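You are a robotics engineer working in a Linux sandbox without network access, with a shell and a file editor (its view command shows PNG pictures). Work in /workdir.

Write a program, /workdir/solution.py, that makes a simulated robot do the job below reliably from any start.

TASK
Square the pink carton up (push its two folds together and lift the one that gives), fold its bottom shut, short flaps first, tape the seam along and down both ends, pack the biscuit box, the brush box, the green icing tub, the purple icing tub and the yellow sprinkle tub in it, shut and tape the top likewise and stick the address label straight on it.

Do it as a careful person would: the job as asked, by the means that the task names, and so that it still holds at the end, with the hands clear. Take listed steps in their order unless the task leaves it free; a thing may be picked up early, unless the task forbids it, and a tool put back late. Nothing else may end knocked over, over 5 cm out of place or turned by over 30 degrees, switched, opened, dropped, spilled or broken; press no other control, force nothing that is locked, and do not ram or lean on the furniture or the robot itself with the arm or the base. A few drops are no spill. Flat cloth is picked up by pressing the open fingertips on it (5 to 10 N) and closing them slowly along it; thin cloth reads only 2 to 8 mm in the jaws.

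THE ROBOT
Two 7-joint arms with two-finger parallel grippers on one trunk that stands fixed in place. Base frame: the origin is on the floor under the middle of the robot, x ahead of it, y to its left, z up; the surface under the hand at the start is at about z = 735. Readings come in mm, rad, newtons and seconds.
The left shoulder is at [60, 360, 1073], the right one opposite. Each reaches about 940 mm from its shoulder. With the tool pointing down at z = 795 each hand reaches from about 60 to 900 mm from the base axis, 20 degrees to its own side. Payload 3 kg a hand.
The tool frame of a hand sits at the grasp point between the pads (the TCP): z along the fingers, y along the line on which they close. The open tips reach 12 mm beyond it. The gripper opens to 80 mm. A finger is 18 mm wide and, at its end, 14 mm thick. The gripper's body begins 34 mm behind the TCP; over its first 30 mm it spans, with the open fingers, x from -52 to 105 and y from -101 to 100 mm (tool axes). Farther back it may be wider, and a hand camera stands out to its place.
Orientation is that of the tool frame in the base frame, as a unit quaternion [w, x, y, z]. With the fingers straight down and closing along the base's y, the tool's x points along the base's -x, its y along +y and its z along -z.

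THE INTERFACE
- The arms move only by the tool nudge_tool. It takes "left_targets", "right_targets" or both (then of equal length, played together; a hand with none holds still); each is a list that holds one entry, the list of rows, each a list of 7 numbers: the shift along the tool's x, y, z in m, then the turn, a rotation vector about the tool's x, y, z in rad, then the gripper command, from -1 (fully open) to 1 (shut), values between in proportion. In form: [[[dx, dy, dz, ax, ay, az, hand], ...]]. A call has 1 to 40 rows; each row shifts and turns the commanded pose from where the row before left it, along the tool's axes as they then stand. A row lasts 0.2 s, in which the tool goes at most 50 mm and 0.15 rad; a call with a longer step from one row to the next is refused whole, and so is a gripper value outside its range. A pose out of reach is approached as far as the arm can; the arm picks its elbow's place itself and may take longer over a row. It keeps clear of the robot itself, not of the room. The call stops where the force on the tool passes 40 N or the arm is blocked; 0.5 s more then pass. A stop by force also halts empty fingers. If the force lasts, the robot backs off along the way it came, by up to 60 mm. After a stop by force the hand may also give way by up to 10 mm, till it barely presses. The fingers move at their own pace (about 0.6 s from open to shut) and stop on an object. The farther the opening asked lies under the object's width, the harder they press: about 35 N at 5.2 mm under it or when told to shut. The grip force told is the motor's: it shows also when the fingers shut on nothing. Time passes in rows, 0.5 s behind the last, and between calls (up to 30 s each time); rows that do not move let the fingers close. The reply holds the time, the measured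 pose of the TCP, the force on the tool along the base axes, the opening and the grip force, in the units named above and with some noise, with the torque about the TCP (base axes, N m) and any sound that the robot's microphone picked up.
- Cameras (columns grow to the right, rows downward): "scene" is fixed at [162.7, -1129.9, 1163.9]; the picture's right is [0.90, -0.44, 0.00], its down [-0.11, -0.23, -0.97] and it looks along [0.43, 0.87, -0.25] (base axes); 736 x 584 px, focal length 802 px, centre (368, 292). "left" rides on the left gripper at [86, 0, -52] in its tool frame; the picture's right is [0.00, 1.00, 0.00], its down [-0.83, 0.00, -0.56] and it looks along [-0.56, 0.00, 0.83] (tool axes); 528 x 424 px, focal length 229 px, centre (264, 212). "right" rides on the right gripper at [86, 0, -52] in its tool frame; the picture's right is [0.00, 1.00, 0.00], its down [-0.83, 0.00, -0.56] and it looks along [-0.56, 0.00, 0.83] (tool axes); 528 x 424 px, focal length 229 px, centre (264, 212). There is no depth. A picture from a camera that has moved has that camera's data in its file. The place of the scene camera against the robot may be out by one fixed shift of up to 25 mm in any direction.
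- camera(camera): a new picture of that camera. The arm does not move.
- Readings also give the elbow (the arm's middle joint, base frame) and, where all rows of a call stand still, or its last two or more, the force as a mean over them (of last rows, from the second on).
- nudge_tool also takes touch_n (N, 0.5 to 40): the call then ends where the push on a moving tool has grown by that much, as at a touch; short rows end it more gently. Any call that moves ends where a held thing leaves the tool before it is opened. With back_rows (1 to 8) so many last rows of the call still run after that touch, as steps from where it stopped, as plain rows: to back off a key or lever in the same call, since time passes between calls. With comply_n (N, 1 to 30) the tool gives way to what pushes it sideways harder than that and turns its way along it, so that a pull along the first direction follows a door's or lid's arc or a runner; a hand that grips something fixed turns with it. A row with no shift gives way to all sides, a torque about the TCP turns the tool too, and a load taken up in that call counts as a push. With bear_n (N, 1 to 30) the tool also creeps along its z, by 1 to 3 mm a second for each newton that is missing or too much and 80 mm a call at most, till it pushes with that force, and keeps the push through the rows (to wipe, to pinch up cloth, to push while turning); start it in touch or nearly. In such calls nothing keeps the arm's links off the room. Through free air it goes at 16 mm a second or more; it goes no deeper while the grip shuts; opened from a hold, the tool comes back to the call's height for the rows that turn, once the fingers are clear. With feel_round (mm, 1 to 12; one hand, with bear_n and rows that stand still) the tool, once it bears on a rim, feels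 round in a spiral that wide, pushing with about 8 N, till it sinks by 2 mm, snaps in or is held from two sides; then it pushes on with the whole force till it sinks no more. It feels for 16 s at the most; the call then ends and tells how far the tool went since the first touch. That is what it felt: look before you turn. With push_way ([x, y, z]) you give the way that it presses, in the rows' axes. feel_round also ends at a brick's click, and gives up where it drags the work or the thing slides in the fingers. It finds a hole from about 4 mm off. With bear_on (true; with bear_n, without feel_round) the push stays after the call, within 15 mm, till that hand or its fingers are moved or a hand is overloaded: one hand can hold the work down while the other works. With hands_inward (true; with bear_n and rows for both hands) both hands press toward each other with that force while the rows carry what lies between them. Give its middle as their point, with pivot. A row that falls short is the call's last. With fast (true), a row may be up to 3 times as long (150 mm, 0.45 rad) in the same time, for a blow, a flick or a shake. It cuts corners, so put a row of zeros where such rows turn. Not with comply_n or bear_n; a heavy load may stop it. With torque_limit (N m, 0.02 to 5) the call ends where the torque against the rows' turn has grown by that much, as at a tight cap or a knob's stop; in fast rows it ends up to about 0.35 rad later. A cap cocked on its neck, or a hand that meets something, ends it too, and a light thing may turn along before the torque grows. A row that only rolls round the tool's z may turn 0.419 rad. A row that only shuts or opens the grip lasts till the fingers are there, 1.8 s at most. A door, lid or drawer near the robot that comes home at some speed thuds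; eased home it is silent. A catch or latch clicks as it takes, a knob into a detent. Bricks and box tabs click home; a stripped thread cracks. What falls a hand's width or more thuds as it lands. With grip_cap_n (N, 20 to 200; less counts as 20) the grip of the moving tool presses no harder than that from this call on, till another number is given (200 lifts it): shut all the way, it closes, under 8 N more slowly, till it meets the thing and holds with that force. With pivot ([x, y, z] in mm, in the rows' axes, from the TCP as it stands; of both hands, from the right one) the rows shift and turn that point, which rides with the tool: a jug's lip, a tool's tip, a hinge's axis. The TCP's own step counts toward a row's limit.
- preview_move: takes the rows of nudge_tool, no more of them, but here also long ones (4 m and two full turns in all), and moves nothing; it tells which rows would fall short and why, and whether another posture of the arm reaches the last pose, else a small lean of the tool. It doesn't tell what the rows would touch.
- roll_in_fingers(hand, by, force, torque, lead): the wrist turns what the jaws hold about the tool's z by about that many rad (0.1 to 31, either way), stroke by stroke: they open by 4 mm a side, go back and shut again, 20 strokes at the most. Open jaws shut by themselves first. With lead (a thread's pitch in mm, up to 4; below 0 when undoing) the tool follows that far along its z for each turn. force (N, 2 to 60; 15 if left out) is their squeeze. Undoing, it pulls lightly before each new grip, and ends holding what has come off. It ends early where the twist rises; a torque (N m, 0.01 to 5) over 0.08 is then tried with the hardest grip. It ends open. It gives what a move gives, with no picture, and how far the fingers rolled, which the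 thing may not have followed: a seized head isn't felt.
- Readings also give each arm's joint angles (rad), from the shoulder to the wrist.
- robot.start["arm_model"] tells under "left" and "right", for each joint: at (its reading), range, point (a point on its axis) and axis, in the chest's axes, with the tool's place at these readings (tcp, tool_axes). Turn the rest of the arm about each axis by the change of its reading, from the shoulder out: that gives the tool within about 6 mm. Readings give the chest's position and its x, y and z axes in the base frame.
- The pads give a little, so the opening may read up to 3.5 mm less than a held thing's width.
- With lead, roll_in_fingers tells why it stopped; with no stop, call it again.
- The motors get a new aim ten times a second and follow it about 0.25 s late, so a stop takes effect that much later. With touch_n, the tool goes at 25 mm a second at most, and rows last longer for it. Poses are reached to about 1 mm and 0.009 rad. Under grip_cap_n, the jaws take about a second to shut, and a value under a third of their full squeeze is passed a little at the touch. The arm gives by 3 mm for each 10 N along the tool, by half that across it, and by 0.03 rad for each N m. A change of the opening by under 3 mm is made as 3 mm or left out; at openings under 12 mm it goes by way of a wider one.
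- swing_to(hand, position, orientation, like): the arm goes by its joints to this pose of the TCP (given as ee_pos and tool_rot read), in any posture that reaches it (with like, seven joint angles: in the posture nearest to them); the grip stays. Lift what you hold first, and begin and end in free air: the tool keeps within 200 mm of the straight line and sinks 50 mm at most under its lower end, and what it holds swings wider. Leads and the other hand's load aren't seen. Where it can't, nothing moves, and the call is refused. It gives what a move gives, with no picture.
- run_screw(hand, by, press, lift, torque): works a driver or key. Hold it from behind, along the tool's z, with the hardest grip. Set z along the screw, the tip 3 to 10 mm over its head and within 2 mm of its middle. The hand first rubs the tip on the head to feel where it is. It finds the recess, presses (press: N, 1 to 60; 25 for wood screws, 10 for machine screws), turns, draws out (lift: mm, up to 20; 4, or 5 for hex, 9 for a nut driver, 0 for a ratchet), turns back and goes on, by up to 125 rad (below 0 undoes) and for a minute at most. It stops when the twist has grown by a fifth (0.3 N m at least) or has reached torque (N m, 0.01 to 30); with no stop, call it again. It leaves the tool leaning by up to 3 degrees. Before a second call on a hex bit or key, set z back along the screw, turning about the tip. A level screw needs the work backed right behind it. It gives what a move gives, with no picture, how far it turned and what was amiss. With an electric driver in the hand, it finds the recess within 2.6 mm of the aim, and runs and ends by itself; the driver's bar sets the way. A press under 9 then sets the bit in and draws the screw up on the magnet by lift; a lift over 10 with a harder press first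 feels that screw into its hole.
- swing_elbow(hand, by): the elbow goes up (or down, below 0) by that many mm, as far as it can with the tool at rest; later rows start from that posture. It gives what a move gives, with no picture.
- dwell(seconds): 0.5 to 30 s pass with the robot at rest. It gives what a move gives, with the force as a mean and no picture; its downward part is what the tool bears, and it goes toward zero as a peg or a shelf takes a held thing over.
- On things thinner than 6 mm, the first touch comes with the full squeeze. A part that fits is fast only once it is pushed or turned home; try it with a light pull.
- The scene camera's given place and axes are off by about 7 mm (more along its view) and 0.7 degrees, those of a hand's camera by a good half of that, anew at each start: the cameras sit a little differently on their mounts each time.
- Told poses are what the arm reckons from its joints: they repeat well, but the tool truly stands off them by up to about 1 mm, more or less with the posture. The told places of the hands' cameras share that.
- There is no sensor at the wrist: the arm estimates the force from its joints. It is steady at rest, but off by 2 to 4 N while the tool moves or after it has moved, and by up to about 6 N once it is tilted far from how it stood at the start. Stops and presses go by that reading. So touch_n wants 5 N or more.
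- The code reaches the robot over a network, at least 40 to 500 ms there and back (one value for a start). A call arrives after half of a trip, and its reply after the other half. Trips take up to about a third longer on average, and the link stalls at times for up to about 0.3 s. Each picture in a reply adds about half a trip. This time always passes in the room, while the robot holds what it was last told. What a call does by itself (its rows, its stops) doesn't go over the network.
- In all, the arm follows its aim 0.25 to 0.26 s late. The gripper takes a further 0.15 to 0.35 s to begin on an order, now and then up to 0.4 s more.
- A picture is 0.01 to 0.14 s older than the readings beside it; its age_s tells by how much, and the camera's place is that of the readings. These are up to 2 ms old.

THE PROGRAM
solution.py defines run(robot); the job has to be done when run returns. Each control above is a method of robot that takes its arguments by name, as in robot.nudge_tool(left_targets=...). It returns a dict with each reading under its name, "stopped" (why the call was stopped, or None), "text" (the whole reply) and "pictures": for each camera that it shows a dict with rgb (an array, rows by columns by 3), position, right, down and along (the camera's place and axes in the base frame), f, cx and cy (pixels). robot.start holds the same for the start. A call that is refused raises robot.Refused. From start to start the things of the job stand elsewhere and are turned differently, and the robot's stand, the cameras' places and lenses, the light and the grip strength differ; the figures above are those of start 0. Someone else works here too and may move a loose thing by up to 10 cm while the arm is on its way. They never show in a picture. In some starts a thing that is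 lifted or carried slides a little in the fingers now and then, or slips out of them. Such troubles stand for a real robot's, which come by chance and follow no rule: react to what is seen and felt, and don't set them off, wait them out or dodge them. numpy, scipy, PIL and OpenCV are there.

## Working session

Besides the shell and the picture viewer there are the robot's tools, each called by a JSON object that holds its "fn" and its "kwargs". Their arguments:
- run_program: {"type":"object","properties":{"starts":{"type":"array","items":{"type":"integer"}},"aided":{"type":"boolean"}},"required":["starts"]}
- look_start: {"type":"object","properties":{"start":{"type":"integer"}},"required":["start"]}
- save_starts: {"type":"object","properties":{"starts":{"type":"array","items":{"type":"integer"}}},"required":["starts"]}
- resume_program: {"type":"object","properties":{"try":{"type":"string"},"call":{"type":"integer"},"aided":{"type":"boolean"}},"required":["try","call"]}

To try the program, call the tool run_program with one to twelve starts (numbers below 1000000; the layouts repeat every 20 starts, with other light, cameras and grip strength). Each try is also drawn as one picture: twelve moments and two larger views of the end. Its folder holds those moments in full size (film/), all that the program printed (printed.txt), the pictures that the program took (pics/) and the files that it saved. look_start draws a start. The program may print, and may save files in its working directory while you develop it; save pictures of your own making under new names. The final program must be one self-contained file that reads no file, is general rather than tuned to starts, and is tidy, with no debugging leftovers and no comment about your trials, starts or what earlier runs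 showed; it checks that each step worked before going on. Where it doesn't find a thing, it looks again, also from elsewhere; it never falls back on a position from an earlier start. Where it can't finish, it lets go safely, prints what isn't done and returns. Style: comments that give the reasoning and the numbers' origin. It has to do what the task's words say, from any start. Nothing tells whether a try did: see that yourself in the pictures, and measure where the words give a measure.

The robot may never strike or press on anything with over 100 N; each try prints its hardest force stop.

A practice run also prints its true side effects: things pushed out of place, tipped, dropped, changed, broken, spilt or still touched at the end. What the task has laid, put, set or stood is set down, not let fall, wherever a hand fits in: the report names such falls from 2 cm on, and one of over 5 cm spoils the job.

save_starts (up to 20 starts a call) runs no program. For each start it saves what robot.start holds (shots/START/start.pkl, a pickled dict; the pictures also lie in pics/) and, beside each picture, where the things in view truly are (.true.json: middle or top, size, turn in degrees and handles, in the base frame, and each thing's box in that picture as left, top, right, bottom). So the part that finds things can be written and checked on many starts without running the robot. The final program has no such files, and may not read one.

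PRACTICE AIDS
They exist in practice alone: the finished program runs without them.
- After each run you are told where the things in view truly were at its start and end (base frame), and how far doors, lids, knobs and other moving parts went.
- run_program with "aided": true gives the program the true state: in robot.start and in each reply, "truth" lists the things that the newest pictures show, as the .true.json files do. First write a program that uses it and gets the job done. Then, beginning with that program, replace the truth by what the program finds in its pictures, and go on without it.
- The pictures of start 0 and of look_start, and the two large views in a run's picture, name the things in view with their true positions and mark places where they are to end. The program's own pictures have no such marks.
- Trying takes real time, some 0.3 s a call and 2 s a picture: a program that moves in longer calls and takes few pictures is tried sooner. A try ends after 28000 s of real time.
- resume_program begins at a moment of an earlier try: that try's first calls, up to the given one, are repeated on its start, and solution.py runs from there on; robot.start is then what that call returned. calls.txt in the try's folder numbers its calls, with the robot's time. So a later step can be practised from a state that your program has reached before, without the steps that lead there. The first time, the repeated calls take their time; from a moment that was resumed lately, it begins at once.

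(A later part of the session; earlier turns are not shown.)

```bash
cd /workdir; cat src/f_flaps.py src/g_carry.py
```

```text
# ---------------------------------------------------------------- folding flaps

def on_flap(crease, out, angle, radius, lean, edge=-1, off=0):
    """A fingertip's edge on a flap that is folded in by `angle`, `radius` from its crease and `off` above it."""
    point = crease - out * (radius * sind(angle) - off * cosd(angle)) + Z * (radius * cosd(angle) + off * sind(angle))
    return tip_pose(point, leaning(out, lean), edge)


def from_above(hand, way, rise, out=np.zeros(3)):
    """The way with two poses put before it: one to swing to, clear of the other hand, and one right above it."""
    aside = Y * (60 if hand == 'left' else -60)
    return [shifted(way[0], Z * rise + out + aside), shifted(way[0], Z * rise), *way]


def long_sides(box):
    """Hand, crease and way out for the long flaps.

    Each hand stands 38 mm to its own side, so that the arms pass each other. Its open fingers (47 mm to
    either side) still straddle the middle, so the two pushes do not spin the carton.
    """
    return [(hand, box.rim + side * (WIDTH / 2 * box.f + 38 * box.s), side * box.f) for hand, side in zip(HANDS, (1, -1))]


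def run_ways(b, ways_for, jaws):
    """Brings the hands above the carton, looks at it once more, and returns the ways for it as it stands then."""
    b.ready(ways_for(see_box(b)), jaws)
    return ways_for(see_box(b))


def splay_long(b):
    def ways_for(box):
        return {hand: from_above(hand, [on_flap(crease, out, -a, 60, 12, 1)
                                        for a in (-8, *range(10, 101, 10))], 60, 50 * out)
                for hand, crease, out in long_sides(box)}

    ways = run_ways(b, ways_for, 80)
    b.go(part(ways, 1, 3), step=15)
    b.go(part(ways, 3), step=8)
    b.go({hand: [*way[:5:-1], shifted(way[6], 130 * Z)] for hand, way in ways.items()}, step=15)


def raising(crease, out, lean, angle):
    """The side of the fingers meets the edge of a flap that stands at `angle` and brings it upright."""
    def at(a, off):
        return tip_pose(crease - out * (FLAP * sind(a) - off) + Z * (FLAP * cosd(a) - 12), leaning(out, lean), -1)

    return [at(angle, 16), *(at(a, 1) for a in np.linspace(angle, 0, 5)[:4])]


def fold_short(b):
    def ways_for(box):
        ways = {}
        for hand, out in (('left', box.s), ('right', -box.s)):
            crease = box.rim + out * LENGTH / 2 - 3.5 * Z
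            way = raising(crease, out, 12, min(box.flaps.get(hand, -56 * box.upright), 0))
            way += [on_flap(crease, out, a, r, 12, -1, 1) for a, r in ((0, 70), (15, 69), (30, 67), (45, 64), (60, 61), (77, 58))]
            way += [on_flap(crease, out, a, r, lean, 1) for a, r, lean in
                    ((90, 40, 12), (105, 39, 10), (120, 39, 7), (132, 39, 4), (142, 40, 2), (151, 40, 0), (159, 39.5, 0))]
            ways[hand] = from_above(hand, way, 60)
        return ways

    ways = run_ways(b, ways_for, 50)
    b.go(part(ways, 1, 3), step=15)
    b.go(part(ways, 3), step=6)
    b.dwell(8)
    b.go({hand: [*way[-2:-8:-1], shifted(way[-7], 120 * Z)] for hand, way in ways.items()}, step=10)


def fold_long(b):
    def ways_for(box):
        ways = {}
        for hand, crease, out in long_sides(box):
            way = raising(crease, out, 0, -52)
            way += [on_flap(crease, out, a, r, lean, -1, 2) for a, r, lean in
                    ((10, 56, 2), (20, 54, 5), (35, 50, 9), (50, 46, 13), (65, 42, 16), (74, 40, 16))]
            ways[hand] = from_above(hand, way + [on_flap(crease, out, 92, 25, 18, 1, 2)], 110)
        return ways

    ways = run_ways(b, ways_for, 80)
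    b.go(part(ways, 1, 3), step=15)
    b.go(part(ways, 3), step=5)
    b.dwell(8)
    b.go({hand: [*way[12:9:-1], shifted(way[10], 120 * Z)] for hand, way in ways.items()}, step=10)


# ---------------------------------------------------------------- moving the standing carton

def footprint(box):
    foot = box.rim * vec(1, 1, 0) + (TABLE + 15) * Z
    return outline([foot + END * i * box.s + 78 * j * box.f for i, j in ((1, 1), (1, -1), (-1, -1), (-1, 1))])


def work_place(b, upright):
    """Square to the robot, near where both arms work best, with room for the hands at its ends."""
    def merit(box):
        hands = clasp(box.top - 75 * Z, 180, 90, -7, 14) if not upright else []
        hands += clasp(box.rim * vec(1, 1, 0) + (TABLE + 76) * Z, 0, 90, 7, 14)
        room = min(gap_to_blocks(footprint(box), b.clutter()) - 10, gap_to_blocks(hand_balls(hands, 80), b.clutter()))
        return min(room, 15) - np.hypot(box.rim[0] - 510, 1.5 * (box.rim[1] + 45)) / 15

    best = max((Box(x, y, 90, upright) for x in range(440, 600, 10) for y in range(-95, 6, 10) if x > b.edge + 90), key=merit)
    debug('work place', best.rim, merit(best))
    return best


def pinch(box, rise, skew):
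    """Each hand on an upright short flap, 45 mm to either side of the seam so that the two pass each other."""
    R = rot(Z, box.yaw - 90 + skew) @ DOWN
    return [(box.rim + side * (LENGTH + CARD) / 2 * box.s + side * 45 * R[:, 0] + (FLAP - 22 + rise) * Z, R) for side in (1, -1)]


def set_at(b, goal):
    """Takes the open carton by its short flaps, squares it and stands it at the goal."""
    def ways_for(box):
        over = [shifted(pose, side * 70 * Y) for pose, side in zip(pinch(box, 90, box.skew), (1, -1))]
        moments = [over, pinch(box, 90, box.skew), pinch(box, 0, box.skew), pinch(box, 5, box.skew)]
        for k in (0.25, 0.5, 0.75, 1):
            x, y, _ = box.rim + (goal.rim - box.rim) * k
            moments.append(pinch(Box(x, y, box.yaw + (goal.yaw - box.yaw) * k, box.upright), 5, box.skew * (1 - k)))
        return paired(moments + [pinch(goal, 0, 0), pinch(goal, 90, 0)])

    ways = run_ways(b, ways_for, 40)
    b.go(part(ways, 1, 2))
    b.go(part(ways, 2, 3), step=10); st(b)
    b.go(part(ways, 2, 3), jaws=0, still=5); st(b); see_box(b)
    b.go(part(ways, 3, 9), step=10, turn=0.06, still=2); st(b); see_box(b)
    b.go(part(ways, 8, 9), jaws=40, still=5)
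    b.go(part(ways, 9), step=15); see_box(b)


def clasp(middle, roll, yaw, pitch, gap):
    """Both hands with their fingertips flat on the end walls, `gap` off them; at roll 0 the cameras are up.

    Only the tips' flat ends have grip on card, so the hands stay within 10 degrees of the walls' normal.
    """
    s = vec(cosd(yaw), sind(yaw), 0)
    poses = []
    for out in (s, -s):
        up = rot(s, roll) @ Z
        R = frame(-out * cosd(pitch) - up * sind(pitch), up)
        poses.append((middle + out * (END + gap + 9 * sind(abs(pitch))) - R[:, 2] * TIP, R))
    return poses


def turn_ways(box, goal, depth, way_round=1):
    """`depth` is the hands' distance from the taped face."""
    start, end = box.top - depth * Z, goal.rim * vec(1, 1, 0) + (TABLE + depth + 1) * Z
    high = [p * vec(1, 1, 0) + 965 * Z for p in (start, end)]
    roll = 180 * way_round
    moments = [clasp(start + 190 * Z, roll, box.yaw, -25, 50)] + [clasp(start, roll, box.yaw, -7, gap) for gap in (14, -5)]
    moments += [clasp(start + 15 * Z, roll, box.yaw, -7, -5), clasp(high[0], roll, box.yaw, -7, -5)]
    moments += [clasp(high[0] + (high[1] - high[0]) * k, roll * (1 - k), box.yaw + (goal.yaw - box.yaw) * k, 14 * k - 7, -5)
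                for k in np.linspace(0.1, 1, 10)]
    moments += [clasp(end + rise * Z, 0, goal.yaw, 7, gap) for rise, gap in ((12, -5), (0, -5), (0, 14))]
    return paired(moments + [clasp(end + 230 * Z, 0, goal.yaw, 25, 50)])


def turn_over(b, goal):
    box = see_box(b)
    way_round = -1; ways = turn_ways(box, goal, 75, way_round)
    debug('turn gaps', [gap_to_blocks(hand_balls(ways[h], 80), b.clutter()) for h in HANDS])
    ways = run_ways(b, lambda box: turn_ways(box, goal, 75, way_round), 80)
    b.go(part(ways, 0, 2), step=20)
    b.go(part(ways, 2, 3), step=3, still=2); st(b)
    b.go(part(ways, 3, 4), step=4, still=2); st(b); see_box(b)
    b.go(part(ways, 4, 5), step=15)
    b.go(part(ways, 5, 15), step=15, turn=0.1, still=2); st(b); debug(peek(b).get('pink carton'))
    b.go(part(ways, 15, 16), step=15)
    b.go(part(ways, 16, 17), step=3, still=2); st(b); debug(peek(b).get('pink carton'))
    b.go(part(ways, 17, 18), step=3)
    b.go(part(ways, 18), step=20); see_box(b)
```

```bash
cd /workdir; cat src/h_tape.py src/i_pack.py src/z_dev.py dev/e26.py dev/e27.py dev/last.sh dev/pic.sh
```

```text
# ---------------------------------------------------------------- the tape gun
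# Its axes: origin in the middle of the handle, x toward the roller, y toward the blade's side.

GUN_GRIP, GUN_ROLLER, ROLLER_RADIUS = vec(55, 0, 0), vec(235.7, -30.1, 0), 13
GUN_TO_TOOL = rot(Y, -17) @ DOWN
GUN_BALLS = np.array([[-45, 0, 0, 22], [-5, 0, 0, 22], [133, 27, 0, 58], [215, -15, 0, 40]], float)


def gun_way(origin, axes):
    pose = origin + axes @ GUN_GRIP, axes @ GUN_TO_TOOL
    return [shifted(pose, Z * rise) for rise in (250, 120, 30, 0, 250)]


def gun_in_hand(b):
    g = peek(b).get('red tape gun'); p, R = b.pose('right')
    if g: debug('   gun in hand', GUN_TO_TOOL @ R.T @ (vec(*g['centre']) - p), GUN_TO_TOOL @ R.T @ (vec(*g['handles'][0]) - p), g['yaw'], g['tilt'])


def take_gun(b):
    way = gun_way(*see_gun(b))
    b.ready({'right': way}, 50)
    b.move('right', *way[1:3])
    b.move('right', way[3], step=5, still=2); st(b, 'down'); gun_in_hand(b)
    b.jaws('right', 0); st(b, 'gripped'); gun_in_hand(b)
    b.arms['right'].load = np.c_[(GUN_BALLS[:, :3] - GUN_GRIP) @ GUN_TO_TOOL, GUN_BALLS[:, 3]]
    b.shift('right', 20 * Z, step=4)
    b.move('right', way[4], step=20); gun_in_hand(b)
    return way


def put_gun(b, way):
    b.ready({'right': way}); gun_in_hand(b)
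    b.move('right', *way[1:3], step=20)
    b.move('right', shifted(way[3], 3 * Z), step=3, still=2); st(b, 'down')
    b.jaws('right', 50)
    b.arms['right'].load = np.zeros((0, 4))
    b.move('right', way[1], step=10)
    b.move('right', way[0])


class Stroke:
    """One strip of tape: up the right end wall, along the seam and down the left end wall."""

    def __init__(self, b, box):
        self.b, self.box, self.place = b, box, None

    def pose(self, along, up, lean, pry=0):
        """The hand's pose with the roller's middle at this place from the top's middle; the handle leads by `lean`.

        With `pry` the hand is turned on by that much about its grip, so that the gun twists in the jaws.
        """
        s = self.box.s
        x, y = -s * sind(lean) - Z * cosd(lean), Z * sind(lean) - s * cosd(lean)
        axes = np.column_stack([x, y, np.cross(x, y)])
        return self.box.top + s * along + Z * up + axes @ (GUN_GRIP - GUN_ROLLER), axes @ rot(Z, -pry) @ GUN_TO_TOOL

    def go(self, *places, **how):
        """Moves through the places (along, up, lean, pry), turning about the roller on the way."""
        way = []
        for place in places:
            place = np.r_[place, 0][:4]
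            last = place if self.place is None else self.place
            n = int(np.abs(place - last)[2:].max() / 4) + 1
            way += [self.pose(*(last + (place - last) * k / n)) for k in range(1, n + 1)]
            self.place = place
        r = self.b.move('right', *way, **how)
        b = self.b; p, R = b.pose('right'); ro = p + R @ GUN_TO_TOOL.T @ (GUN_ROLLER - GUN_GRIP) - self.box.top
        debug('  cmd', vec(*self.place), 'is', vec(ro @ self.box.s, ro[2], ro @ self.box.f), 'tq %.2f' % self.twist(), 'F', b.get('right', 'contact_force'), 'w', b.get('right', 'grip_width'), 'L', b.get('left', 'contact_force'), dict(b.heard))
        return r

    def twist(self):
        return self.b.get('right', 'torque') @ self.box.f

    def press(self, way, step, most):
        """Presses the roller on by steps along `way` (along, up) till tape is heard to come off the roll."""
        self.b.heard.clear()
        for _ in range(int(most / step)):
            self.go(self.place + step * vec(*way, 0, 0), step=step, still=2)
            if self.b.heard['rip']:
                return True
        return False


def tape(b):
    box = see_box(b); k = Stroke(b, box); s, f = box.s, box.f
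    NEAR, TOP, FAR = 4, 10, 76
    plan_r = [k.pose(*p) for p in ((-170, 130, 0), (-150, -50, NEAR), (-118, -50, NEAR, 6), (-118, -10, NEAR, 16), (-118, 20, NEAR), (-95, 20, TOP), (10, 13, TOP), (100, 13, TOP), (98, 15, FAR), (125, 0, FAR), (115, -50, FAR), (117, -48, 36), (160, -48, 45), (160, 45, 35))]
    b.ready({'left': [(vec(580, 420, 1200), DOWN)]}, 80)
    b.ready({'right': plan_r}, alone=True)
    seam = box.top + 82 * s - 7 * Z
    hold = [tip_pose(seam + Z * z, leaning(s, lean), 1) for z, lean in ((180, 10), (90, 10), (60, 10), (2, 10), (0, 30), (0, 58))]
    b.ready({'left': hold + hold[-1:] * 6, 'right': plan_r[:1] * 6 + plan_r[1:7]}, stay=('right',))
    b.move('left', *hold[1:3]); b.move('left', hold[3], step=4, still=2); st(b)
    b.move('left', *hold[4:], turn=0.08); b.jaws('left', 56); st(b)
    k.box = box = see_box(b); gun_in_hand(b)
    k.go((-150, -50, NEAR), step=20)
    k.go((-126, -50, NEAR), step=5, still=3)
    for pry in (1, 2, 3, 4, 6): k.go((-121, -50, NEAR, pry), step=3, turn=0.03, still=2)
    for up, pry in ((-40, 7), (-30, 8), (-20, 8.5), (-10, 9)):
        k.go((-121, up, NEAR, pry), step=3, still=2)
    gun_in_hand(b)
    k.go((-123, -10, NEAR, 0), (-126, -8, NEAR), (-124, 20, NEAR), (-100, 20, TOP), step=4, turn=0.08, still=3); gun_in_hand(b)
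    k.press((0, -1), 1.5, 12)
    level = k.place[1] - 1
    for al in (-70, -40, 10): k.go((al, level, TOP), step=5, still=3)
    see_box(b); peek(b, 'left')
    b.shift('left', 30 * Z + 20 * s, step=5)
    b.shift('left', 100 * Z + 150 * s + 100 * X, step=30)
    b.ready({'left': [(vec(580, 420, 1200), DOWN)]})
    for al in (50, 100): k.go((al, level, TOP), step=5, still=3)
    k.go((100, 22, TOP), (98, 24, FAR), step=14, still=3)
    k.box = box = see_box(b); s, f = box.s, box.f
    press = tip_pose(box.top + 62 * f - 10 * s - 10 * Z, leaning(f * cosd(20) + s * sind(20), 20), 1)
    hold = [shifted(press, 110 * Z + 40 * f), shifted(press, 25 * Z), press]
    b.ready({'left': hold + [press] * 4, 'right': plan_r[8:9] * 3 + plan_r[9:13]}, 80, stay=('right',))
    b.move('left', hold[1], step=15); b.move('left', press, step=3, still=2); st(b)
    k.box = box = see_box(b); gun_in_hand(b)
    k.go((120, 22, FAR), (130, 6, FAR), (130, -7, FAR), step=3, still=3)
    k.press((-1, 0), 1.5, 18)
    wall = k.place[0]
    for up in (-18, -28, -38, -48): k.go((k.place[0] - 0.5, up, FAR), step=3, still=3)
    b.heard.clear(); gun_in_hand(b)
    for lean in (70, 60, 50, 45, 42, 39, 36, 33, 30, 27, 24):
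        k.go((wall - 3, -48, lean), step=8, still=3)
        if b.heard['snap']: break
    k.go((135, -48, 45), (160, -48, 45), step=8, still=3)
    b.move('left', hold[0], step=15); b.ready({'left': [(vec(580, 420, 1200), DOWN)]})
    k.go((160, 45, 35), (100, 80, 25), (-190, 130, 0), step=20)


# ---------------------------------------------------------------- packing
# name: (length, width, height), and its place in the carton: along, across, the TCP's height, tilt and lean.

GOODS = {'green icing tub': ((48, 48, 36), (-27, 32, 795, 19, 24)),
         'purple icing tub': ((48, 48, 36), (-27, -32, 795, 19, 24)),
         'yellow sprinkle tub': ((48, 48, 36), (26, 0, 795, 19, 15)),
         'biscuit box': ((105, 52, 34), (0, 0, 810, 0, 14)),
         'brush box': ((140, 34, 20), (0, 0, 829, 0, 0))}
BITE = 4


def splay_short(b):
    def ways_for(box):
        return {hand: from_above(hand, [on_flap(box.rim + out * LENGTH / 2 - 3.5 * Z, out, -a, 60, 12, 1)
                                        for a in (-8, *range(10, 101, 10))], 60, 50 * out)
                for hand, out in (('left', box.s), ('right', -box.s))}

    ways = run_ways(b, ways_for, 0)
    b.go(part(ways, 1, 3), step=15)
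    b.go(part(ways, 3), step=8)
    b.dwell(3)
    b.go({hand: [*way[:6:-1], shifted(way[7], 130 * Z)] for hand, way in ways.items()}, step=15)


def pick_way(thing, name, yaw):
    (_, _, height), (*_, lean) = GOODS[name]
    pose = vec(*thing[:2], TABLE + max(height - BITE, 15)), leaning(vec(cosd(yaw), sind(yaw), 0), -lean)
    return [shifted(pose, Z * rise) for rise in (260, 120, 30, 0, 260)]


def stow_way(box, name, side):
    along, across, z, tilt, lean = GOODS[name][1]
    R = rot(np.cross(box.s * (np.sign(along) or 1), Z), tilt) @ leaning(box.f * side, -lean)
    p = box.rim * vec(1, 1, 0) + along * box.s + across * box.f
    return [(p + Z * 1020, R), (p + Z * 920, R), (p + Z * (z + 25), R), (p + Z * z, R), (p + Z * 1020, R)]


def pack(b, name):
    size, (along, across, *_) = GOODS[name]
    thing, box = see_thing(b, name), see_box(b)
    others = [block for key, block in b.blocks.items() if key != name] + [(*box.rim[:2], box.yaw, 170, 140, 890)]
    yaws = np.arange(0, 360, 30) if size[0] == size[1] else thing[2] + vec(0, 180)
    found = []
    for hand in HANDS:
        if (thing[1] - 0) * (1 if hand == 'left' else -1) < -120: continue
        for yaw in yaws:
            pick = pick_way(thing, name, yaw)
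            gap = gap_to_blocks(hand_balls(pick[3:4]), others)
            for side in [np.sign(across)] if across else (-1, 1):
                way = pick + stow_way(box, name, side)
                o = b.options({hand: way}, alone=True)
                if o: found.append((min(o[0][0], 0.3) + min(gap, 15) / 30, hand, yaw, side, o[0][0], gap))
    found.sort(reverse=True); debug(name, thing, *found[:4])
    _, hand, yaw, side, *_ = found[0]
    other = HANDS[hand == 'left']
    b.ready({other: [PARK[other]]})
    pick = pick_way(thing, name, yaw)
    b.ready({hand: pick + stow_way(box, name, side)}, min(size[1] + 22, 80))
    b.move(hand, *pick[1:3]); b.move(hand, pick[3], step=8); b.jaws(hand, 0); st(b, 'grip')
    b.move(hand, pick[4]); 
    way = stow_way(see_box(b), name, side)
    b.move(hand, *way[:3]); st(b, 'over'); debug(peek(b, hand).get(name))
    b.move(hand, way[3], step=5, still=2); st(b, 'in'); debug(peek(b, hand).get(name))
    b.jaws(hand, size[1] + 8)
    b.move(hand, way[1], step=10); b.move(hand, way[4])
    T = peek(b, hand); t = T.get(name)
    if t: debug('  lies at', (vec(*t['centre']) - box.rim) @ box.s, (vec(*t['centre']) - box.rim) @ box.f, t['centre'][2], t['tilt'], t['yaw'])
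    del b.blocks[name]

# ---- development only
import json
np.set_printoptions(precision=1, suppress=True, linewidth=200)
_LOG = open('log.txt', 'w')
def debug(*a):
    _LOG.write(' '.join(str(x) for x in a) + '\n'); _LOG.flush()
builtins_print = print
print = debug
_call, _init = Bot.call, Bot.__init__
def _dev_init(self, robot):
    if 'arm_model' not in robot.start: robot.start['arm_model'] = MODEL
    robot.start.setdefault('chest position', [0, 0, 1073.0])
    _init(self, robot); self.truth = {t['name']: t for t in robot.start.get('truth') or []}; self.n = 0
def _dev_call(self, control, **kw):
    try: rep = _call(self, control, **kw)
    except Trouble as e:
        debug('   >>', e); raise
    self.n += 1
    for t in rep.get('truth') or []: self.truth[t['name']] = t
    for l in rep['text'].split('\n'):
        if not any(l.startswith(k) for k in ('t:', 'left_', 'right_', 'chest', 'left joints', 'right joints', 'taken', 'hardest press', 'stops so far')): debug('   >>', l[:300])
    return rep
Bot.call, Bot.__init__ = _dev_call, _dev_init
def st(b, tag=''):
    f = lambda h: f"{h[0].upper()}{b.get(h,'ee_pos')} F{b.get(h,'contact_force')} w{b.get(h,'grip_width')} g{b.get(h,'grip_force'):.0f}"
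    debug(f"{tag} #{b.n} t={b.reading['t']} {f('left')} | {f('right')}")
def peek(b, *cams):
    b.truth = {}
    for c in cams or ('scene',): b.call('camera', camera=c)
    return b.truth
def flaps(T):
    return ' '.join(f"{''.join(w[0] for w in n.split()[2:])}={t['now']:.1f}" for n, t in sorted(T.items()) if 'now' in t and n.startswith('pink'))
MODEL = {'left': {'at': [0.07435, -0.25045, 0.085, 2.34852, 0.0274, 1.04423, 0.14923], 'range': [[-2.86234, 2.86234], [-1.72788, 1.72788], [-2.86234, 2.86234], [0.10472, 3.03687], [-2.86234, 2.86234], [-0.57596, 3.12414], [-3.64774, 2.07694]], 'point': [[60.0, 360.0, 0.0], [60.0, 360.0, 0.0], [-18.1, 365.8, 306.1], [60.8, 352.9, 326.5], [429.9, 297.2, 204.3], [429.9, 297.2, 204.3], [516.8, 284.4, 97.2]], 'axis': [[0.0, 0.0, -1.0], [0.0743, 0.9972, 0.0], [0.2472, -0.0184, -0.9688], [0.156, 0.9875, 0.021], [-0.8548, 0.1243, 0.5038], [0.1424, 0.9898, -0.0027], [0.0018, 0.0024, 1.0]], 'slides': [False, False, False, False, False, False, False], 'tcp': [516.6, 284.2, -2.8], 'tool_axes': [[-1.0, -0.0063, 0.0019], [-0.0063, 1.0, -0.0024], [-0.0018, -0.0024, -1.0]]}, 'right': {'at': [0.35744, 0.18919, 0.06912, 2.05844, -0.01676, 0.89396, 0.43651], 'range': [[-2.86234, 2.86234], [-1.72788, 1.72788], [-2.86234, 2.86234], [0.10472, 3.03687], [-2.86234, 2.86234], [-0.57596, 3.12414], [-3.64774, 2.07694]], 'point': [[60.0, -360.0, 0.0], [60.0, -360.0, 0.0], [115.7, -339.2, 310.4], [189.4, -305.6, 294.9], [508.3, -158.7, 118.9], [508.3, -158.7, 118.9], [588.1, -121.5, 12.0]], 'axis': [[0.0, 0.0, 1.0], [-0.3499, 0.9368, 0.0], [0.1761, 0.0658, 0.9822], [-0.4125, 0.9109, 0.013], [0.7071, 0.3292, -0.6258], [-0.4221, 0.9066, -0.0001], [0.0006, 0.0002, -1.0]], 'slides': [False, False, False, False, False, False, False], 'tcp': [588.2, -121.5, -88.0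], 'tool_axes': [[-1.0, 0.0008, -0.0006], [0.0008, 1.0, 0.0002], [0.0006, 0.0002, -1.0]]}}
CAM_P = vec(86, 0, -52)
CAM_AX = np.column_stack([vec(0, 1, 0), unit([-0.8265, 0, -0.563]), unit([-0.563, 0, 0.8265])])
def cam_pose(eye, target, right):
    al = unit(np.asarray(target, float) - eye); r = unit(np.asarray(right, float) - al * np.dot(right, al))
    R = np.column_stack([r, np.cross(al, r), al]) @ CAM_AX.T
    return np.asarray(eye, float) - R @ CAM_P, R
def far_pic(b):
    box = see_box(b)
    b.ready({'left': [cam_pose(box.top + box.s * 300 + Z * 100, box.top + box.s * 100 - Z * 30, -box.f)]}); peek(b, 'left')
def lab_pose(tip, d, pitch, side):
    z = d * cosd(pitch) - Z * sind(pitch); R = frame(z, side * np.cross(Z, d))
    return tip - z * TIP, R
def run(robot):
    b = Bot(robot); see_clutter(b)
    for n in GOODS: b.blocks.pop(n, 0)
    fold_long(b); b.home(); see_box(b); st(b, 'LONG')
    way = take_gun(b); tape(b); put_gun(b, way); b.home(); st(b, 'TAPED'); far_pic(b); b.home(); st(b, 'HOME')
    t = peek(b)['address label']; debug(t); d = vec(-sind(t['yaw']), cosd(t['yaw']), 0); tip = vec(*t['centre']) - d * 39
    ws = {side: [shifted(lab_pose(tip, d, 35, side), -d * a + Z * z) for a, z in ((60, 200), (50, 35), (0, 0), (0, 150))] for side in (1, -1)}
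    sc = {k: b.options({'left': w})[0][0] for k, w in ws.items()}; debug(sc)
    w = ws[max(sc, key=sc.get)]
    b.ready({'left': w}, 40); b.move('left', w[1]); b.move('left', w[2], step=6, still=2); st(b); debug(peek(b, 'scene', 'left').get('address label'))
    b.jaws('left', 0); st(b); debug(peek(b, 'scene', 'left').get('address label'))
    for i in range(6):
        b.shift('left', (10 * Z - 10 * d) * (1 + i // 2), step=4, still=2); st(b); debug(peek(b, 'scene', 'left').get('address label'))
def run(robot):
    b = Bot(robot); b.blocks.update(truth_blocks(b.truth)); b.home(); see_clutter(b)
    try:
        stand_up(b); b.home(); box = see_box(b)
        builtins_print(f"STOOD z {box.rim[2]} skew {box.skew:.1f} at {box.rim[:2]} yaw {box.yaw} heard {dict(b.heard)}")
        set_at(b, work_place(b, False)); b.home(); box = see_box(b)
        builtins_print(f"SET z {box.rim[2]} skew {box.skew:.1f} at {box.rim[:2]} yaw {box.yaw} heard {dict(b.heard)}")
    except Trouble as e: builtins_print('TROUBLE', e)
#!/bin/bash
d=$(ls -d /workdir/runs/*/ | tail -1); echo $d; cut -c1-${1:-260} $d/log.txt
#!/bin/bash
# pic.sh n cols scale [cam]
cd /workdir; d=$(ls -d runs/*/ | tail -1); python3 dev/mont.py v/m.png $2 $3 $(ls ${d}pics/*${4:-scene}.png | tail -$1 | sed "s/$/$5/")
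```

View /workdir/start0/pics/000_scene.png

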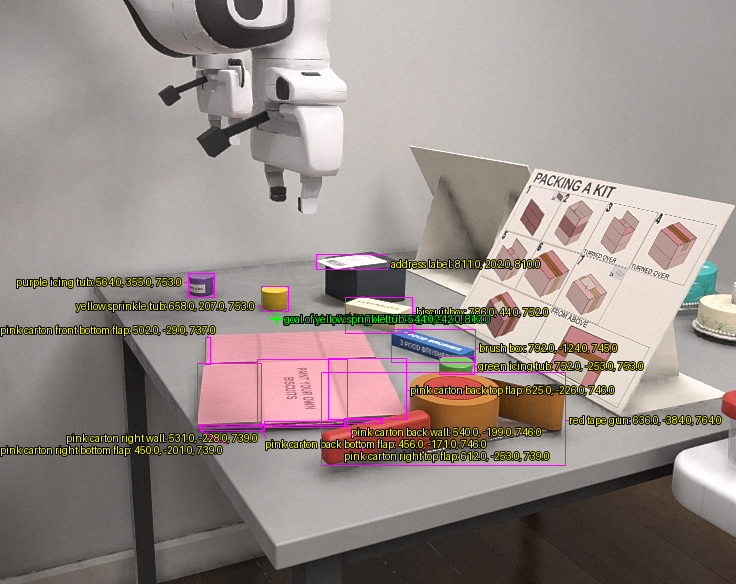

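```bash
cd /workdir; ls runs | tail -15; for s in 6 0; do echo "== $s"; cut -c1-230 runs/057_start$s/log.txt | grep -v '^ready' | head -32; done
```

```text
054_start4
055_start4
056_start4
057_start0
057_start1
057_start11
057_start13
057_start14
057_start17
057_start18
057_start3
057_start5
057_start6
057_start8
057_start9
== 6
{'biscuit box': [680.0, 30.0, -112.0], 'brush box': [573.0, -107.0, 69.0], 'green icing tub': [527.0, -233.0, -3.0], 'purple icing tub': [413.0, 226.0, -148.0], 'yellow sprinkle tub': [327.0, 216.0, -175.0], 'feeder': [573.0, 242.
room 4.8918555715535845 [  0. -15.  -6.] 13.013476270448336
stand [393.5 -39.7 -95. ] (np.float64(463.4633192939256), -20, -105) 47.37699939841222 {'over': [135.0, 173.4], 'down': [13.5, 65.2], 'crack': [14.0, 65.5], 'open': [15.4, 76.1], 'lift': [55.2, 108.3], 'turn': [14.0, 43.6], 'squar
down #16 t=22.2 L[375.1 162.4 750.1] F[-0.6 -0.2 -1. ] w0.0 g26 | R[ 341.7 -234.9  756.8] F[ 0.2 -1.4  1.1] w0.0 g27
     bbf=0.0 bw=178.0 fbf=0.0 lbf=0.0 lw=2.0 rbf=-0.0 rtf=-0.0 rw=2.0 [400.0, 35.0, 737.0] -95.0 0
crack #18 t=25.9 L[374.2 152.4 749.5] F[ 3.7 30.4  4.2] w0.0 g26 | R[ 341.  -222.9  771.8] F[ -3.1 -33.3   2.7] w0.0 g27
     bbf=0.0 bw=172.3 fbf=0.1 lbf=0.0 ltf=0.0 lw=7.7 rbf=-0.0 rw=7.7 [400.0, 35.0, 737.0] -95.0 0
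open #20 t=28.7 L[373.8 153.4 749.5] F[ 3.  24.7 -1.9] w0.0 g26 | R[ 342.2 -215.7  799.7] F[ -2.4 -26.4   6.7] w0.0 g27
     bbf=0.0 bw=161.3 fbf=0.1 lbf=0.0 ltf=0.0 lw=18.7 rbf=-0.0 rw=18.7 [400.0, 36.0, 737.0] -95.0 0
lift #22 t=36.2 L[375.  150.2 933.1] F[-0.4  0.4 -1.7] w0.0 g26 | R[ 343.1 -218.4  921.9] F[ 0.4 -4.  -1.2] w0.0 g27
     bbf=0.0 bw=141.4 fbf=0.1 lbf=0.0 ltf=0.0 lw=38.6 rbf=-0.0 rw=38.6 [395.0, 34.0, 890.0] -98.0 20
turn #24 t=43.4 L[487.5 164.6 925.5] F[-1.5  0.7 -1.2] w0.0 g26 | R[ 445.7 -205.   924.4] F[-1.2 -2.3 -0.8] w0.0 g27
     bbf=0.0 bw=144.3 fbf=0.1 lbf=0.0 lw=35.7 rbf=-0.0 rtf=-0.0 rw=35.7 [431.0, 55.0, 880.0] -110.0 106
   >> stopped in row 17 (right hand): the force on the tool passed its limit at 41 N (the readings are from after the stop); the commanded pose is now the measured one
== 0
{'biscuit box': [786.0, 44.0, -62.0], 'brush box': [792.0, -124.0, -71.0], 'green icing tub': [752.0, -253.0, -94.0], 'purple icing tub': [564.0, 355.0, -59.0], 'yellow sprinkle tub': [658.0, 207.0, 125.0], 'feeder': [825.0, 203.0
room 12.071458442611792 [0. 0. 0.] 12.071458442611792
stand [ 562.8 -127.3 -108. ] (np.float64(507.823725421879), -20, -120) 82.58016340310998 {'over': [171.0, 147.4], 'down': [26.5, 34.9], 'crack': [41.9, 34.7], 'open': [40.4, 50.9], 'lift': [77.6, 87.8], 'turn': [53.0, 93.7], 'squa
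down #16 t=20.6 L[591.3  73.7 749.2] F[ 2.1  1.  -1. ] w0.0 g22 | R[ 468.4 -305.5  757.3] F[0.  0.6 1.5] w0.0 g27
     bbf=0.0 bw=178.0 fbf=0.0 lbf=0.0 ltf=0.0 lw=2.0 rbf=-0.0 rw=2.0 [586.0, -56.0, 737.0] -108.0 0
crack #18 t=24.5 L[589.7  64.3 749.6] F[ 6.8 21.3  1.9] w0.0 g22 | R[ 471.6 -293.3  771.4] F[ -7.6 -24.    1.3] w0.0 g27
     bbf=0.0 bw=172.5 fbf=0.1 lbf=0.0 ltf=0.0 lw=7.5 rbf=-0.0 rw=7.5 [587.0, -55.0, 737.0] -108.0 0
open #20 t=27.6 L[589.5  65.4 749.5] F[ 5.9 17.2 -1.6] w0.0 g22 | R[ 474.7 -286.9  799.8] F[ -6.8 -19.2   4.2] w0.0 g27
     bbf=0.0 bw=161.4 fbf=0.1 lbf=0.0 ltf=0.0 lw=18.6 rbf=-0.0 rw=18.6 [587.0, -54.0, 737.0] -108.0 0
lift #22 t=35.6 L[587.4  61.8 933.6] F[0.9 4.6 0.1] w0.0 g22 | R[ 473.4 -290.7  923.1] F[ 0.7 -4.2  0.7] w0.0 g27
     bbf=0.0 bw=141.3 fbf=0.1 lbf=0.0 ltf=0.0 lw=38.7 rbf=-0.0 rtf=-0.0 rw=38.7 [580.0, -56.0, 891.0] -111.0 21
turn #24 t=43.1 L[572.5 154.2 925.7] F[-1.6  5.6 -0.4] w0.0 g22 | R[ 449.2 -195.3  924.4] F[ 0.4 -4.9  3.7] w0.0 g27
     bbf=0.0 bw=141.3 fbf=0.1 lbf=0.0 ltf=0.0 lw=38.7 rbf=-0.0 rtf=-0.0 rw=38.7 [498.0, 58.0, 896.0] -125.0 99
square #26 t=48.4 L[494.6 122.4 925.2] F[-0.7  3.1  0. ] w0.0 g23 | R[ 527.2 -161.5  924.9] F[-0.8 -4.5  2.5] w0.0 g27
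     bbf=0.0 bw=88.5 fbf=0.1 lbf=0.0 ltf=0.0 lw=91.5 rbf=-0.0 rtf=-0.0 rw=91.5 [439.0, 17.0, 895.0] -121.0 94
bend #28 t=53.1 L[513.6  72.4 899.3] F[-0.8  3.9  0.9] w0.0 g22 | R[ 508.  -110.6  898.6] F[-0.5 -6.6  3.4] w0.0 g28
     bbf=0.0 bw=46.3 fbf=0.1 lbf=0.0 ltf=0.0 lw=133.7 rbf=-0.0 rw=133.7 [433.0, -9.0, 861.0] -141.0 90
free #30 t=58.9 L[485.3 140.3 896.4] F[-1.   2.9  0.3] w0.0 g22 | R[ 536.1 -179.2  896. ] F[ 1.1 -1.9  2. ] w0.0 g27
     bbf=0.0 bw=89.3 fbf=0.0 lbf=0.0 ltf=0.0 lw=90.7 rbf=-0.0 rtf=-0.0 rw=90.7 [442.0, 18.0, 861.0] -120.0 90
away #32 t=62.4 L[ 492.5  153.7 1066.7] F[-2.2  2.7  1.4] w0.0 g22 | R[ 549.2 -186.8 1065.9] F[-0.2 -2.5  3. ] w0.0 g27
     bbf=0.0 bw=89.3 fbf=0.0 lbf=0.0 ltf=0.0 lw=90.7 rbf=-0.0 rtf=-0.0 rw=90.7 [442.0, 18.0, 861.0] -120.0 90
box [508.7 -19.5 911.5] 60.0 tilt 90 z 861.0 bbf=0.0 bw=89.3 fbf=0.0 lbf=0.0 lw=90.7 rbf=-0.0 rtf=-0.0 rw=90.7
work place [510.  -15.  911.5] 12.0
box [508.7 -19.5 911.5] 60.0 tilt 90 z 861.0 bbf=0.0 bw=89.3 fbf=0.0 lbf=0.0 lw=90.7 rbf=-0.0 rtf=-0.0 rw=90.7
box [508.7 -19.5 911.5] 60.0 tilt 90 z 861.0 bbf=0.0 bw=89.3 fbf=0.0 lbf=0.0 ltf=0.0 lw=90.7 rbf=-0.0 rtf=-0.0 rw=90.7
 #43 t=78.2 L[523.5  94.9 965.3] F[ 1.2 -2.1  0.5] w40.0 g0 | R[ 494.2 -134.   964.8] F[-0.2 -0.4  1.5] w40.0 g0
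 #44 t=80.5 L[523.5  95.  965.4] F[ 1.1 -1.5  0.4] w3.1 g35 | R[ 494.1 -134.2  964.6] F[ 0.1 -1.2  1.2] w3.2 g35
box [508.8 -19.2 911.5] 60.0 tilt 90 z 861.0 bbf=0.0 bw=89.1 fbf=0.0 lbf=-0.2 ltf=0.0 lw=90.9 rbf=-0.3 rtf=-0.0 rw=90.9
 #46 t=84.8 L[465.2  91.1 965.4] F[0.3 2.4 1.3] w3.1 g35 | R[ 554.7 -122.3  965. ] F[ 0.6 -2.6  1.7] w3.2 g35
box [509.5 -15.7 911.5] 90.0 tilt 90 z 862.0 bbf=0.0 bw=89.8 fbf=0.0 lbf=0.0 ltf=0.0 lw=90.2 rbf=0.1 rtf=-0.0 rw=90.2
box [509.5 -15.1 911.5] 90.0 tilt 90 z 861.0 bbf=0.0 bw=90.1 fbf=0.0 lbf=0.1 ltf=0.0 lw=89.9 rbf=0.1 rtf=-0.0 rw=89.9
box [509.5 -15.1 911.5] 90.0 tilt 90 z 861.0 bbf=0.0 bw=90.1 fbf=0.0 lbf=0.1 ltf=0.0 lw=89.9 rbf=0.1 rtf=-0.0 rw=89.9
```

```bash
cd /workdir; for s in 9 13 14 1 5 8 11 18; do echo "== $s"; cut -c1-200 runs/057_start$s/log.txt | grep -v '^ready' | grep -A1 -E '^(open|lift|turn|square|bend|free) |>>' | grep -v '^--' | sed -E 's/[a-z]+f=-?[0-9.]+ //g; s/ w0.0 g[0-9]+//g' | paste - - | sed -E 's/\s+/ /g' | head -7; done
```

```text
== 9
open #20 t=30.4 L[480.3 111.4 748.7] F[ 2.6 21. -4.2] | R[ 408.5 -251.6 799.8] F[ -4.1 -20.4 3.9] bw=161.0 lw=19.0 rw=19.0 [493.0, -8.0, 737.0] -101.0 0
lift #22 t=38.7 L[478.7 108.4 932.4] F[-0.9 1.7 -3.6] | R[ 409. -256.1 922.4] F[-2. -5.5 0.2] bw=140.8 lw=39.2 rw=39.2 [453.0, -3.0, 872.0] -115.0 63
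turn #24 t=46.6 L[515.4 161.5 925.2] F[ 0.6 -0.7 0.7] | R[ 435.5 -201.7 924.8] F[-2.2 -5.7 -0.1] bw=144.5 lw=35.5 rw=35.5 [454.0, 55.0, 870.0] -117.0 97
square #26 t=52.8 L[422.6 114.7 924.8] F[-1.5 0.1 5.6] | R[ 526.8 -152. 924.8] F[-1.4 -1.6 -0.7] bw=90.3 lw=89.7 rw=89.7 [401.0, 1.0, 861.0] -105.0 86
 >> stopped in row 4 (left hand): the force on the tool passed its limit at 45 N (the readings are from after the stop); the commanded pose is now the measured one 
== 13
open #20 t=26.8 L[524.6 103. 749.5] F[ 5.3 19.1 0.1] | R[ 422.4 -253.2 799.3] F[ -5.8 -18.9 4.6] bw=161.3 lw=18.7 rw=18.7 [527.0, -17.0, 737.0] -106.0 0
lift #22 t=34.8 L[523.3 99. 933.7] F[-0.2 2.3 -1.1] | R[ 421.6 -257.1 921.9] F[-0.5 -1.5 -0.3] bw=141.6 lw=38.4 rw=38.4 [515.0, -17.0, 874.0] -115.0 41
turn #24 t=42.5 L[533.8 156.6 924.9] F[-1.3 1.2 0. ] | R[ 422.4 -196.6 924.3] F[-1.5 -0.6 -1.8] bw=141.5 lw=38.5 rw=38.5 [447.0, 62.0, 894.0] -121.0 120
square #26 t=49.1 L[425.2 113.7 924.5] F[-1.9 2.9 1. ] | R[ 530.3 -151.3 925.2] F[-1.2 -2.4 -0.3] bw=98.7 lw=81.3 rw=81.3 [369.0, -4.0, 924.0] -92.0 115
bend #28 t=53.9 L[457.2 69.5 899.4] F[-0.9 1.3 -0.8] | R[ 498.3 -107.2 898.9] F[-1.7 2.3 -2. ] bw=137.4 lw=42.6 rw=42.6 [332.0, 29.0, 861.0] -74.0 90
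free #30 t=59.7 L[411.8 128.7 896.5] F[ 0.9 -0.9 -1.4] | R[ 543.8 -166.2 895.7] F[-2. 0.9 -2.1] bw=137.4 lw=42.6 rw=42.6 [332.0, 29.0, 861.0] -74.0 90
 >> stopped in row 9 (left hand): the force on the tool passed its limit at 56 N (the readings are from after the stop); the commanded pose is now the measured one 
== 14
open #20 t=26.8 L[378.5 130.4 748.5] F[ 0.4 23.8 -1.4] | R[ 380.1 -240.2 800.2] F[ -0.2 -21.5 6. ] bw=160.7 lw=19.3 rw=19.3 [414.0, 16.0, 737.0] -90.0 0
lift #22 t=34.4 L[380.5 127.5 933.3] F[-0.1 3.6 -2.3] | R[ 380.9 -243.8 921.6] F[-0.8 -6.5 0.8] bw=142.5 lw=37.5 rw=37.5 [411.0, 14.0, 891.0] -91.0 22
turn #24 t=41.5 L[442.5 166. 925.2] F[ 0.6 -1.2 -2.3] | R[ 433. -205.7 924.3] F[ 1.5 -7.1 1.9] bw=142.5 lw=37.5 rw=37.5 [395.0, 51.0, 888.0] -106.0 107
square #26 t=46.0 L[385.3 114.7 925.4] F[ 1. 0.8 -2.9] | R[ 489.6 -152. 924.2] F[ 2.5 -4. 0.8] bw=89.6 lw=90.4 rw=90.4 [361.0, 1.0, 873.0] -105.0 90
 >> the right wrist leant on something, up to 9 N bend #28 t=50.3 L[417.4 70.8 898.7] F[ 2.6 -1.5 -3.2] | R[ 458.7 -107.9 897.4] F[ 2.2 -4.7 0.5]
 bw=46.4 lw=133.6 rw=133.6 [360.0, -29.0, 861.0] -126.0 90 >> the right wrist leant on something, up to 5 N
free #30 t=55.7 L[371.7 128.9 896.4] F[ 3.6 -1.5 -2.3] | R[ 503.9 -167.8 895.1] F[ 2.1 -2. 0.7] bw=90.2 lw=89.8 rw=89.8 [361.0, 0.0, 861.0] -105.0 90
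== 1
 >> stopped in row 6 (right hand): the force on the tool changed by as much as was asked; the commanded pose now lies on the row's line, as far along as the tool got touch #12 t=12.1 L[ 479.6 299.9 1139.9] F[-0.6 0.9 -0.4] w79.9 g0 | R[445.9 -18. 759.5] F[-0.7 -0.1 0.6] w79.9 g0
open #30 t=37.6 L[386.6 176.1 749.2] F[-2.4 23.4 -2. ] | R[ 413.8 -193.7 799.9] F[ 2.6 -24.9 5.4] bw=161.1 lw=18.9 rw=18.9 [431.0, 65.0, 737.0] -86.0 0
lift #32 t=45.4 L[387.9 174. 933.6] F[-1.2 2.3 -2.6] | R[ 414.3 -196.3 921.9] F[-1.2 -4.6 0.2] bw=142.0 lw=38.0 rw=38.0 [426.0, 62.0, 892.0] -89.0 21
turn #34 t=52.5 L[462.1 206.2 925. ] F[-3. 1.8 -1.5] | R[ 478. -165.4 924. ] F[-1.2 0.6 0.8] bw=143.0 lw=37.0 rw=37.0 [430.0, 89.0, 895.0] -103.0 99
square #36 t=57.1 L[417.2 154.4 925.7] F[-2.1 0.2 -1.2] | R[ 521.1 -111.4 924.2] F[ 0.9 1.5 -0.2] bw=88.6 lw=91.4 rw=91.4 [391.0, 39.0, 895.0] -106.0 94
bend #38 t=61.5 L[449. 109.7 900. ] F[-1.5 -1.3 1. ] | R[489.3 -67.7 898.2] F[1.8 1.9 0.6] bw=45.9 lw=134.1 rw=134.1 [391.0, 11.0, 862.0] -127.0 90
free #40 t=66.9 L[403.1 169.2 897.1] F[-1.3 -3. -0.2] | R[ 535.5 -126.9 895. ] F[0.4 5.6 0.6] bw=89.7 lw=90.3 rw=90.3 [393.0, 39.0, 861.0] -105.0 90
== 5
 >> stopped in row 6 (right hand): the force on the tool changed by as much as was asked; the commanded pose now lies on the row's line, as far along as the tool got touch #11 t=10.1 L[ 479.8 300. 1140.2] F[ 0.2 -0.7 0.4] w80.0 g0 | R[578.1 -61.9 759.8] F[-0.6 -0.1 0. ] w80.0 g0
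open #29 t=38.3 L[545.6 145.1 749.1] F[ 3.6 18.1 -1.6] | R[ 488.9 -220.4 800.2] F[ -1. -17.7 3.5] bw=160.8 lw=19.2 rw=19.2 [562.0, 27.0, 737.0] -99.0 0
lift #31 t=45.9 L[544.8 142.3 933.4] F[ 2. 0.7 -0.3] | R[ 487.3 -223.4 922.2] F[-0.3 -0.7 -1.7] bw=141.1 lw=38.9 rw=38.9 [552.0, 27.0, 885.0] -104.0 30
turn #33 t=53.1 L[559.1 162.1 925.5] F[2.7 0.8 0.7] | R[ 492.3 -203.1 924.2] F[-2.5 -0.9 -1.1] bw=141.3 lw=38.7 rw=38.7 [494.0, 57.0, 898.0] -116.0 113
square #35 t=57.3 L[508.6 121.7 925.6] F[1.2 0.6 1.6] | R[ 542.7 -161.7 925. ] F[-1.3 -1.7 0.9] bw=87.9 lw=92.1 rw=92.1 [444.0, 15.0, 907.0] -118.0 106
bend #37 t=61.6 L[528.7 71.4 898.9] F[ 2.5 0.6 -1.2] | R[ 522.8 -110.6 898. ] F[-3.3 0.3 -0.8] bw=45.0 lw=135.0 rw=135.0 [442.0, -16.0, 864.0] -137.0 91
free #39 t=67.0 L[500.3 140.2 896.1] F[ 3. -2.9 0.2] | R[ 551.7 -179.5 895.6] F[-3.3 1.7 0.4] bw=88.9 lw=91.1 rw=91.1 [448.0, 14.0, 861.0] -118.0 90
== 8
open #20 t=32.3 L[400.8 134.4 748.7] F[-10.5 18.4 -0.5] | R[ 563.2 -198.4 801.5] F[ 7.9 -17.6 6.5] bw=160.5 lw=19.5 rw=19.5 [482.0, 46.0, 737.0] -64.0 0
lift #22 t=40.8 L[402.1 132.6 932.9] F[ 1.9 5.3 -0.7] | R[ 562.9 -199.4 921.9] F[ 2.3 -0.7 0.9] bw=139.8 lw=40.2 rw=40.2 [478.0, 43.0, 890.0] -67.0 21
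turn #24 t=48.9 L[386. 149.3 925.2] F[2.4 6.7 1. ] | R[ 538.9 -187.1 923.4] F[ 1.1 -2.7 0.1] bw=139.5 lw=40.5 rw=40.5 [398.0, 28.0, 896.0] -82.0 99
square #26 t=53.1 L[410.4 113.8 925.1] F[4.2 6.2 4.3] | R[ 513.9 -150.5 923.5] F[-0.7 -0.1 -1.3] bw=87.4 lw=92.6 rw=92.6 [383.0, -2.0, 895.0] -106.0 94
bend #28 t=58.3 L[442.1 70.3 899.2] F[4.3 5.8 1.8] | R[ 482.1 -107.4 897.1] F[ 0.6 -0.6 -0.5] bw=45.6 lw=134.4 rw=134.4 [384.0, -29.0, 861.0] -126.0 90
free #30 t=64.5 L[396.4 128.7 896.1] F[3.5 4.6 2.3] | R[ 527.6 -165.8 894.9] F[-0.7 0.5 -0.3] bw=87.3 lw=92.7 rw=92.7 [385.0, -1.0, 861.0] -106.0 90
== 11
 >> stopped in row 6 (right hand): the force on the tool changed by as much as was asked; the commanded pose now lies on the row's line, as far along as the tool got touch #12 t=17.4 L[ 480.1 300.1 1139.9] F[-0.1 0.2 0.3] w79.9 g0 | R[634.5 -54.3 759.7] F[ 0.1 -0.7 -0.6] w79.9 g0
open #30 t=52.9 L[610.1 138.7 749.4] F[ 1.6 18.3 -0.4] | R[ 566.9 -228.9 801. ] F[ -2. -16.2 5. ] bw=160.6 lw=19.4 rw=19.4 [631.0, 21.0, 737.0] -97.0 0
lift #32 t=61.6 L[609.7 135.4 933.9] F[ 1. 2.8 -4.6] | R[ 565.7 -232.1 922.3] F[ 0. -5. -1.9] bw=141.0 lw=39.0 rw=39.0 [623.0, 18.0, 892.0] -100.0 21
turn #34 t=69.8 L[608.6 123.6 925.9] F[-1.4 6.9 -5.6] | R[ 553.8 -243.8 924.6] F[-0.2 -2.4 -3.4] bw=142.2 lw=37.8 rw=37.8 [554.0, 14.0, 897.0] -114.0 99
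square #36 t=74.2 L[601.7 81.2 926.3] F[-1.5 7.2 -3.3] | R[ 560.3 -201.2 924.2] F[ 1.7 -0.3 -3. ] bw=88.4 lw=91.6 rw=91.6 [521.0, -6.0, 897.0] -135.0 94
bend #38 t=79.7 L[607.4 26.5 899.7] F[ 0.4 5.5 -4.8] | R[ 554.9 -146.6 898.6] F[-1.3 -1.5 -3. ] bw=45.7 lw=134.3 rw=134.3 [508.0, -31.0, 861.0] -156.0 90
free #40 t=86.2 L[597.7 100.5 897.4] F[-0.8 3.3 -4.5] | R[ 564.7 -220.7 895.6] F[-0.5 0.8 -1.5] bw=87.5 lw=92.5 rw=92.5 [523.0, -7.0, 861.0] -136.0 90
== 18
 >> stopped in row 5 (right hand): the force on the tool changed by as much as was asked; the commanded pose now lies on the row's line, as far along as the tool got touch #11 t=9.4 L[ 479.6 300.1 1140. ] F[-0.4 -0.3 0.2] w80.1 g0 | R[ 505.2 -100.5 759.9] F[-0.8 1.9 1.4] w80.1 g0
open #29 t=34.7 L[473.9 97.9 748.9] F[ 1.4 23.1 -0.1] | R[ 448.9 -271.4 800.1] F[ -0.8 -20.3 5.1] bw=160.9 lw=19.1 rw=19.1 [502.0, -19.0, 737.0] -94.0 0
lift #31 t=42.2 L[475.8 95.1 933.9] F[0.1 3.2 0.9] | R[ 449.3 -275.1 922. ] F[-1.4 0.1 -2.3] bw=142.1 lw=37.9 rw=37.9 [497.0, -21.0, 891.0] -97.0 21
turn #33 t=49.4 L[471. 165.2 925.3] F[-2.3 4.8 0.3] | R[ 434.2 -204.9 924.6] F[-4.9 0.4 -5. ] bw=142.1 lw=37.9 rw=37.9 [420.0, 54.0, 896.0] -111.0 102
square #35 t=54.4 L[400.4 114.7 925.6] F[0.2 4.6 1. ] | R[ 503.8 -151.3 924.5] F[-4.2 1.3 -4.3] bw=88.4 lw=91.6 rw=91.6 [373.0, -1.0, 894.0] -106.0 94
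bend #37 t=58.7 L[431.9 70.4 899.9] F[-1. 3. 0.7] | R[ 471.7 -107.4 898.3] F[-4.7 0.5 -5. ] bw=46.1 lw=133.9 rw=133.9 [373.0, -29.0, 862.0] -126.0 90
free #39 t=64.1 L[385.9 128.9 896.8] F[ 0.7 -0.3 0.8] | R[ 517. -166.7 894.9] F[-4.1 3.4 -5. ] bw=89.8 lw=90.2 rw=90.2 [375.0, 0.0, 861.0] -105.0 90
```

```bash
cd /workdir; ls runs/057_start6 runs/057_start6/pics runs/057_start6/film; ls dev
```

```text
runs/057_start6:
calls.txt
film
film.png
log.txt
pics
printed.txt
solution.py

runs/057_start6/film:
00_0s.png
01_4s.png
02_4s.png
03_18s.png
04_18s.png
05_22s.png
06_26s.png
07_29s.png
08_36s.png
09_43s.png
10_44s.png
11_48s.png

runs/057_start6/pics:
000_left.json
000_left.png
000_right.json
000_right.png
000_scene.json
000_scene.png
003_scene.json
003_scene.png
004_left.json
004_left.png
005_right.json
005_right.png
006_scene.json
006_scene.png
007_left.json
007_left.png
008_right.json
008_right.png
014_scene.json
014_scene.png
015_left.json
015_left.png
016_right.json
016_right.png
019_scene.json
019_scene.png
021_scene.json
021_scene.png
023_scene.json
023_scene.png
026_scene.json
026_scene.png
029_scene.json
029_scene.png
b.sh
dip.py
dip2.py
e1.py
e10.py
e11.py
e12.py
e13.py
e14.py
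e15.py
e16.py
e17.py
e18.py
e2.py
e20.py
e21.py
e22.py
e23.py
e24.py
e25.py
e26.py
e27.py
e3.py
e4.py
e5.py
e6.py
e7.py
e8.py
e9.py
flap0.py
gun0.py
kin.py
kin2.py
last.sh
lay.py
lib0.py
maps.py
model0.py
mont.py
move0.py
off.py
off2.py
pic.sh
plan0.py
rect.py
scan1.py
stand0.py
t1.py
t2.py
t3.py
t4.py
truths.py
```

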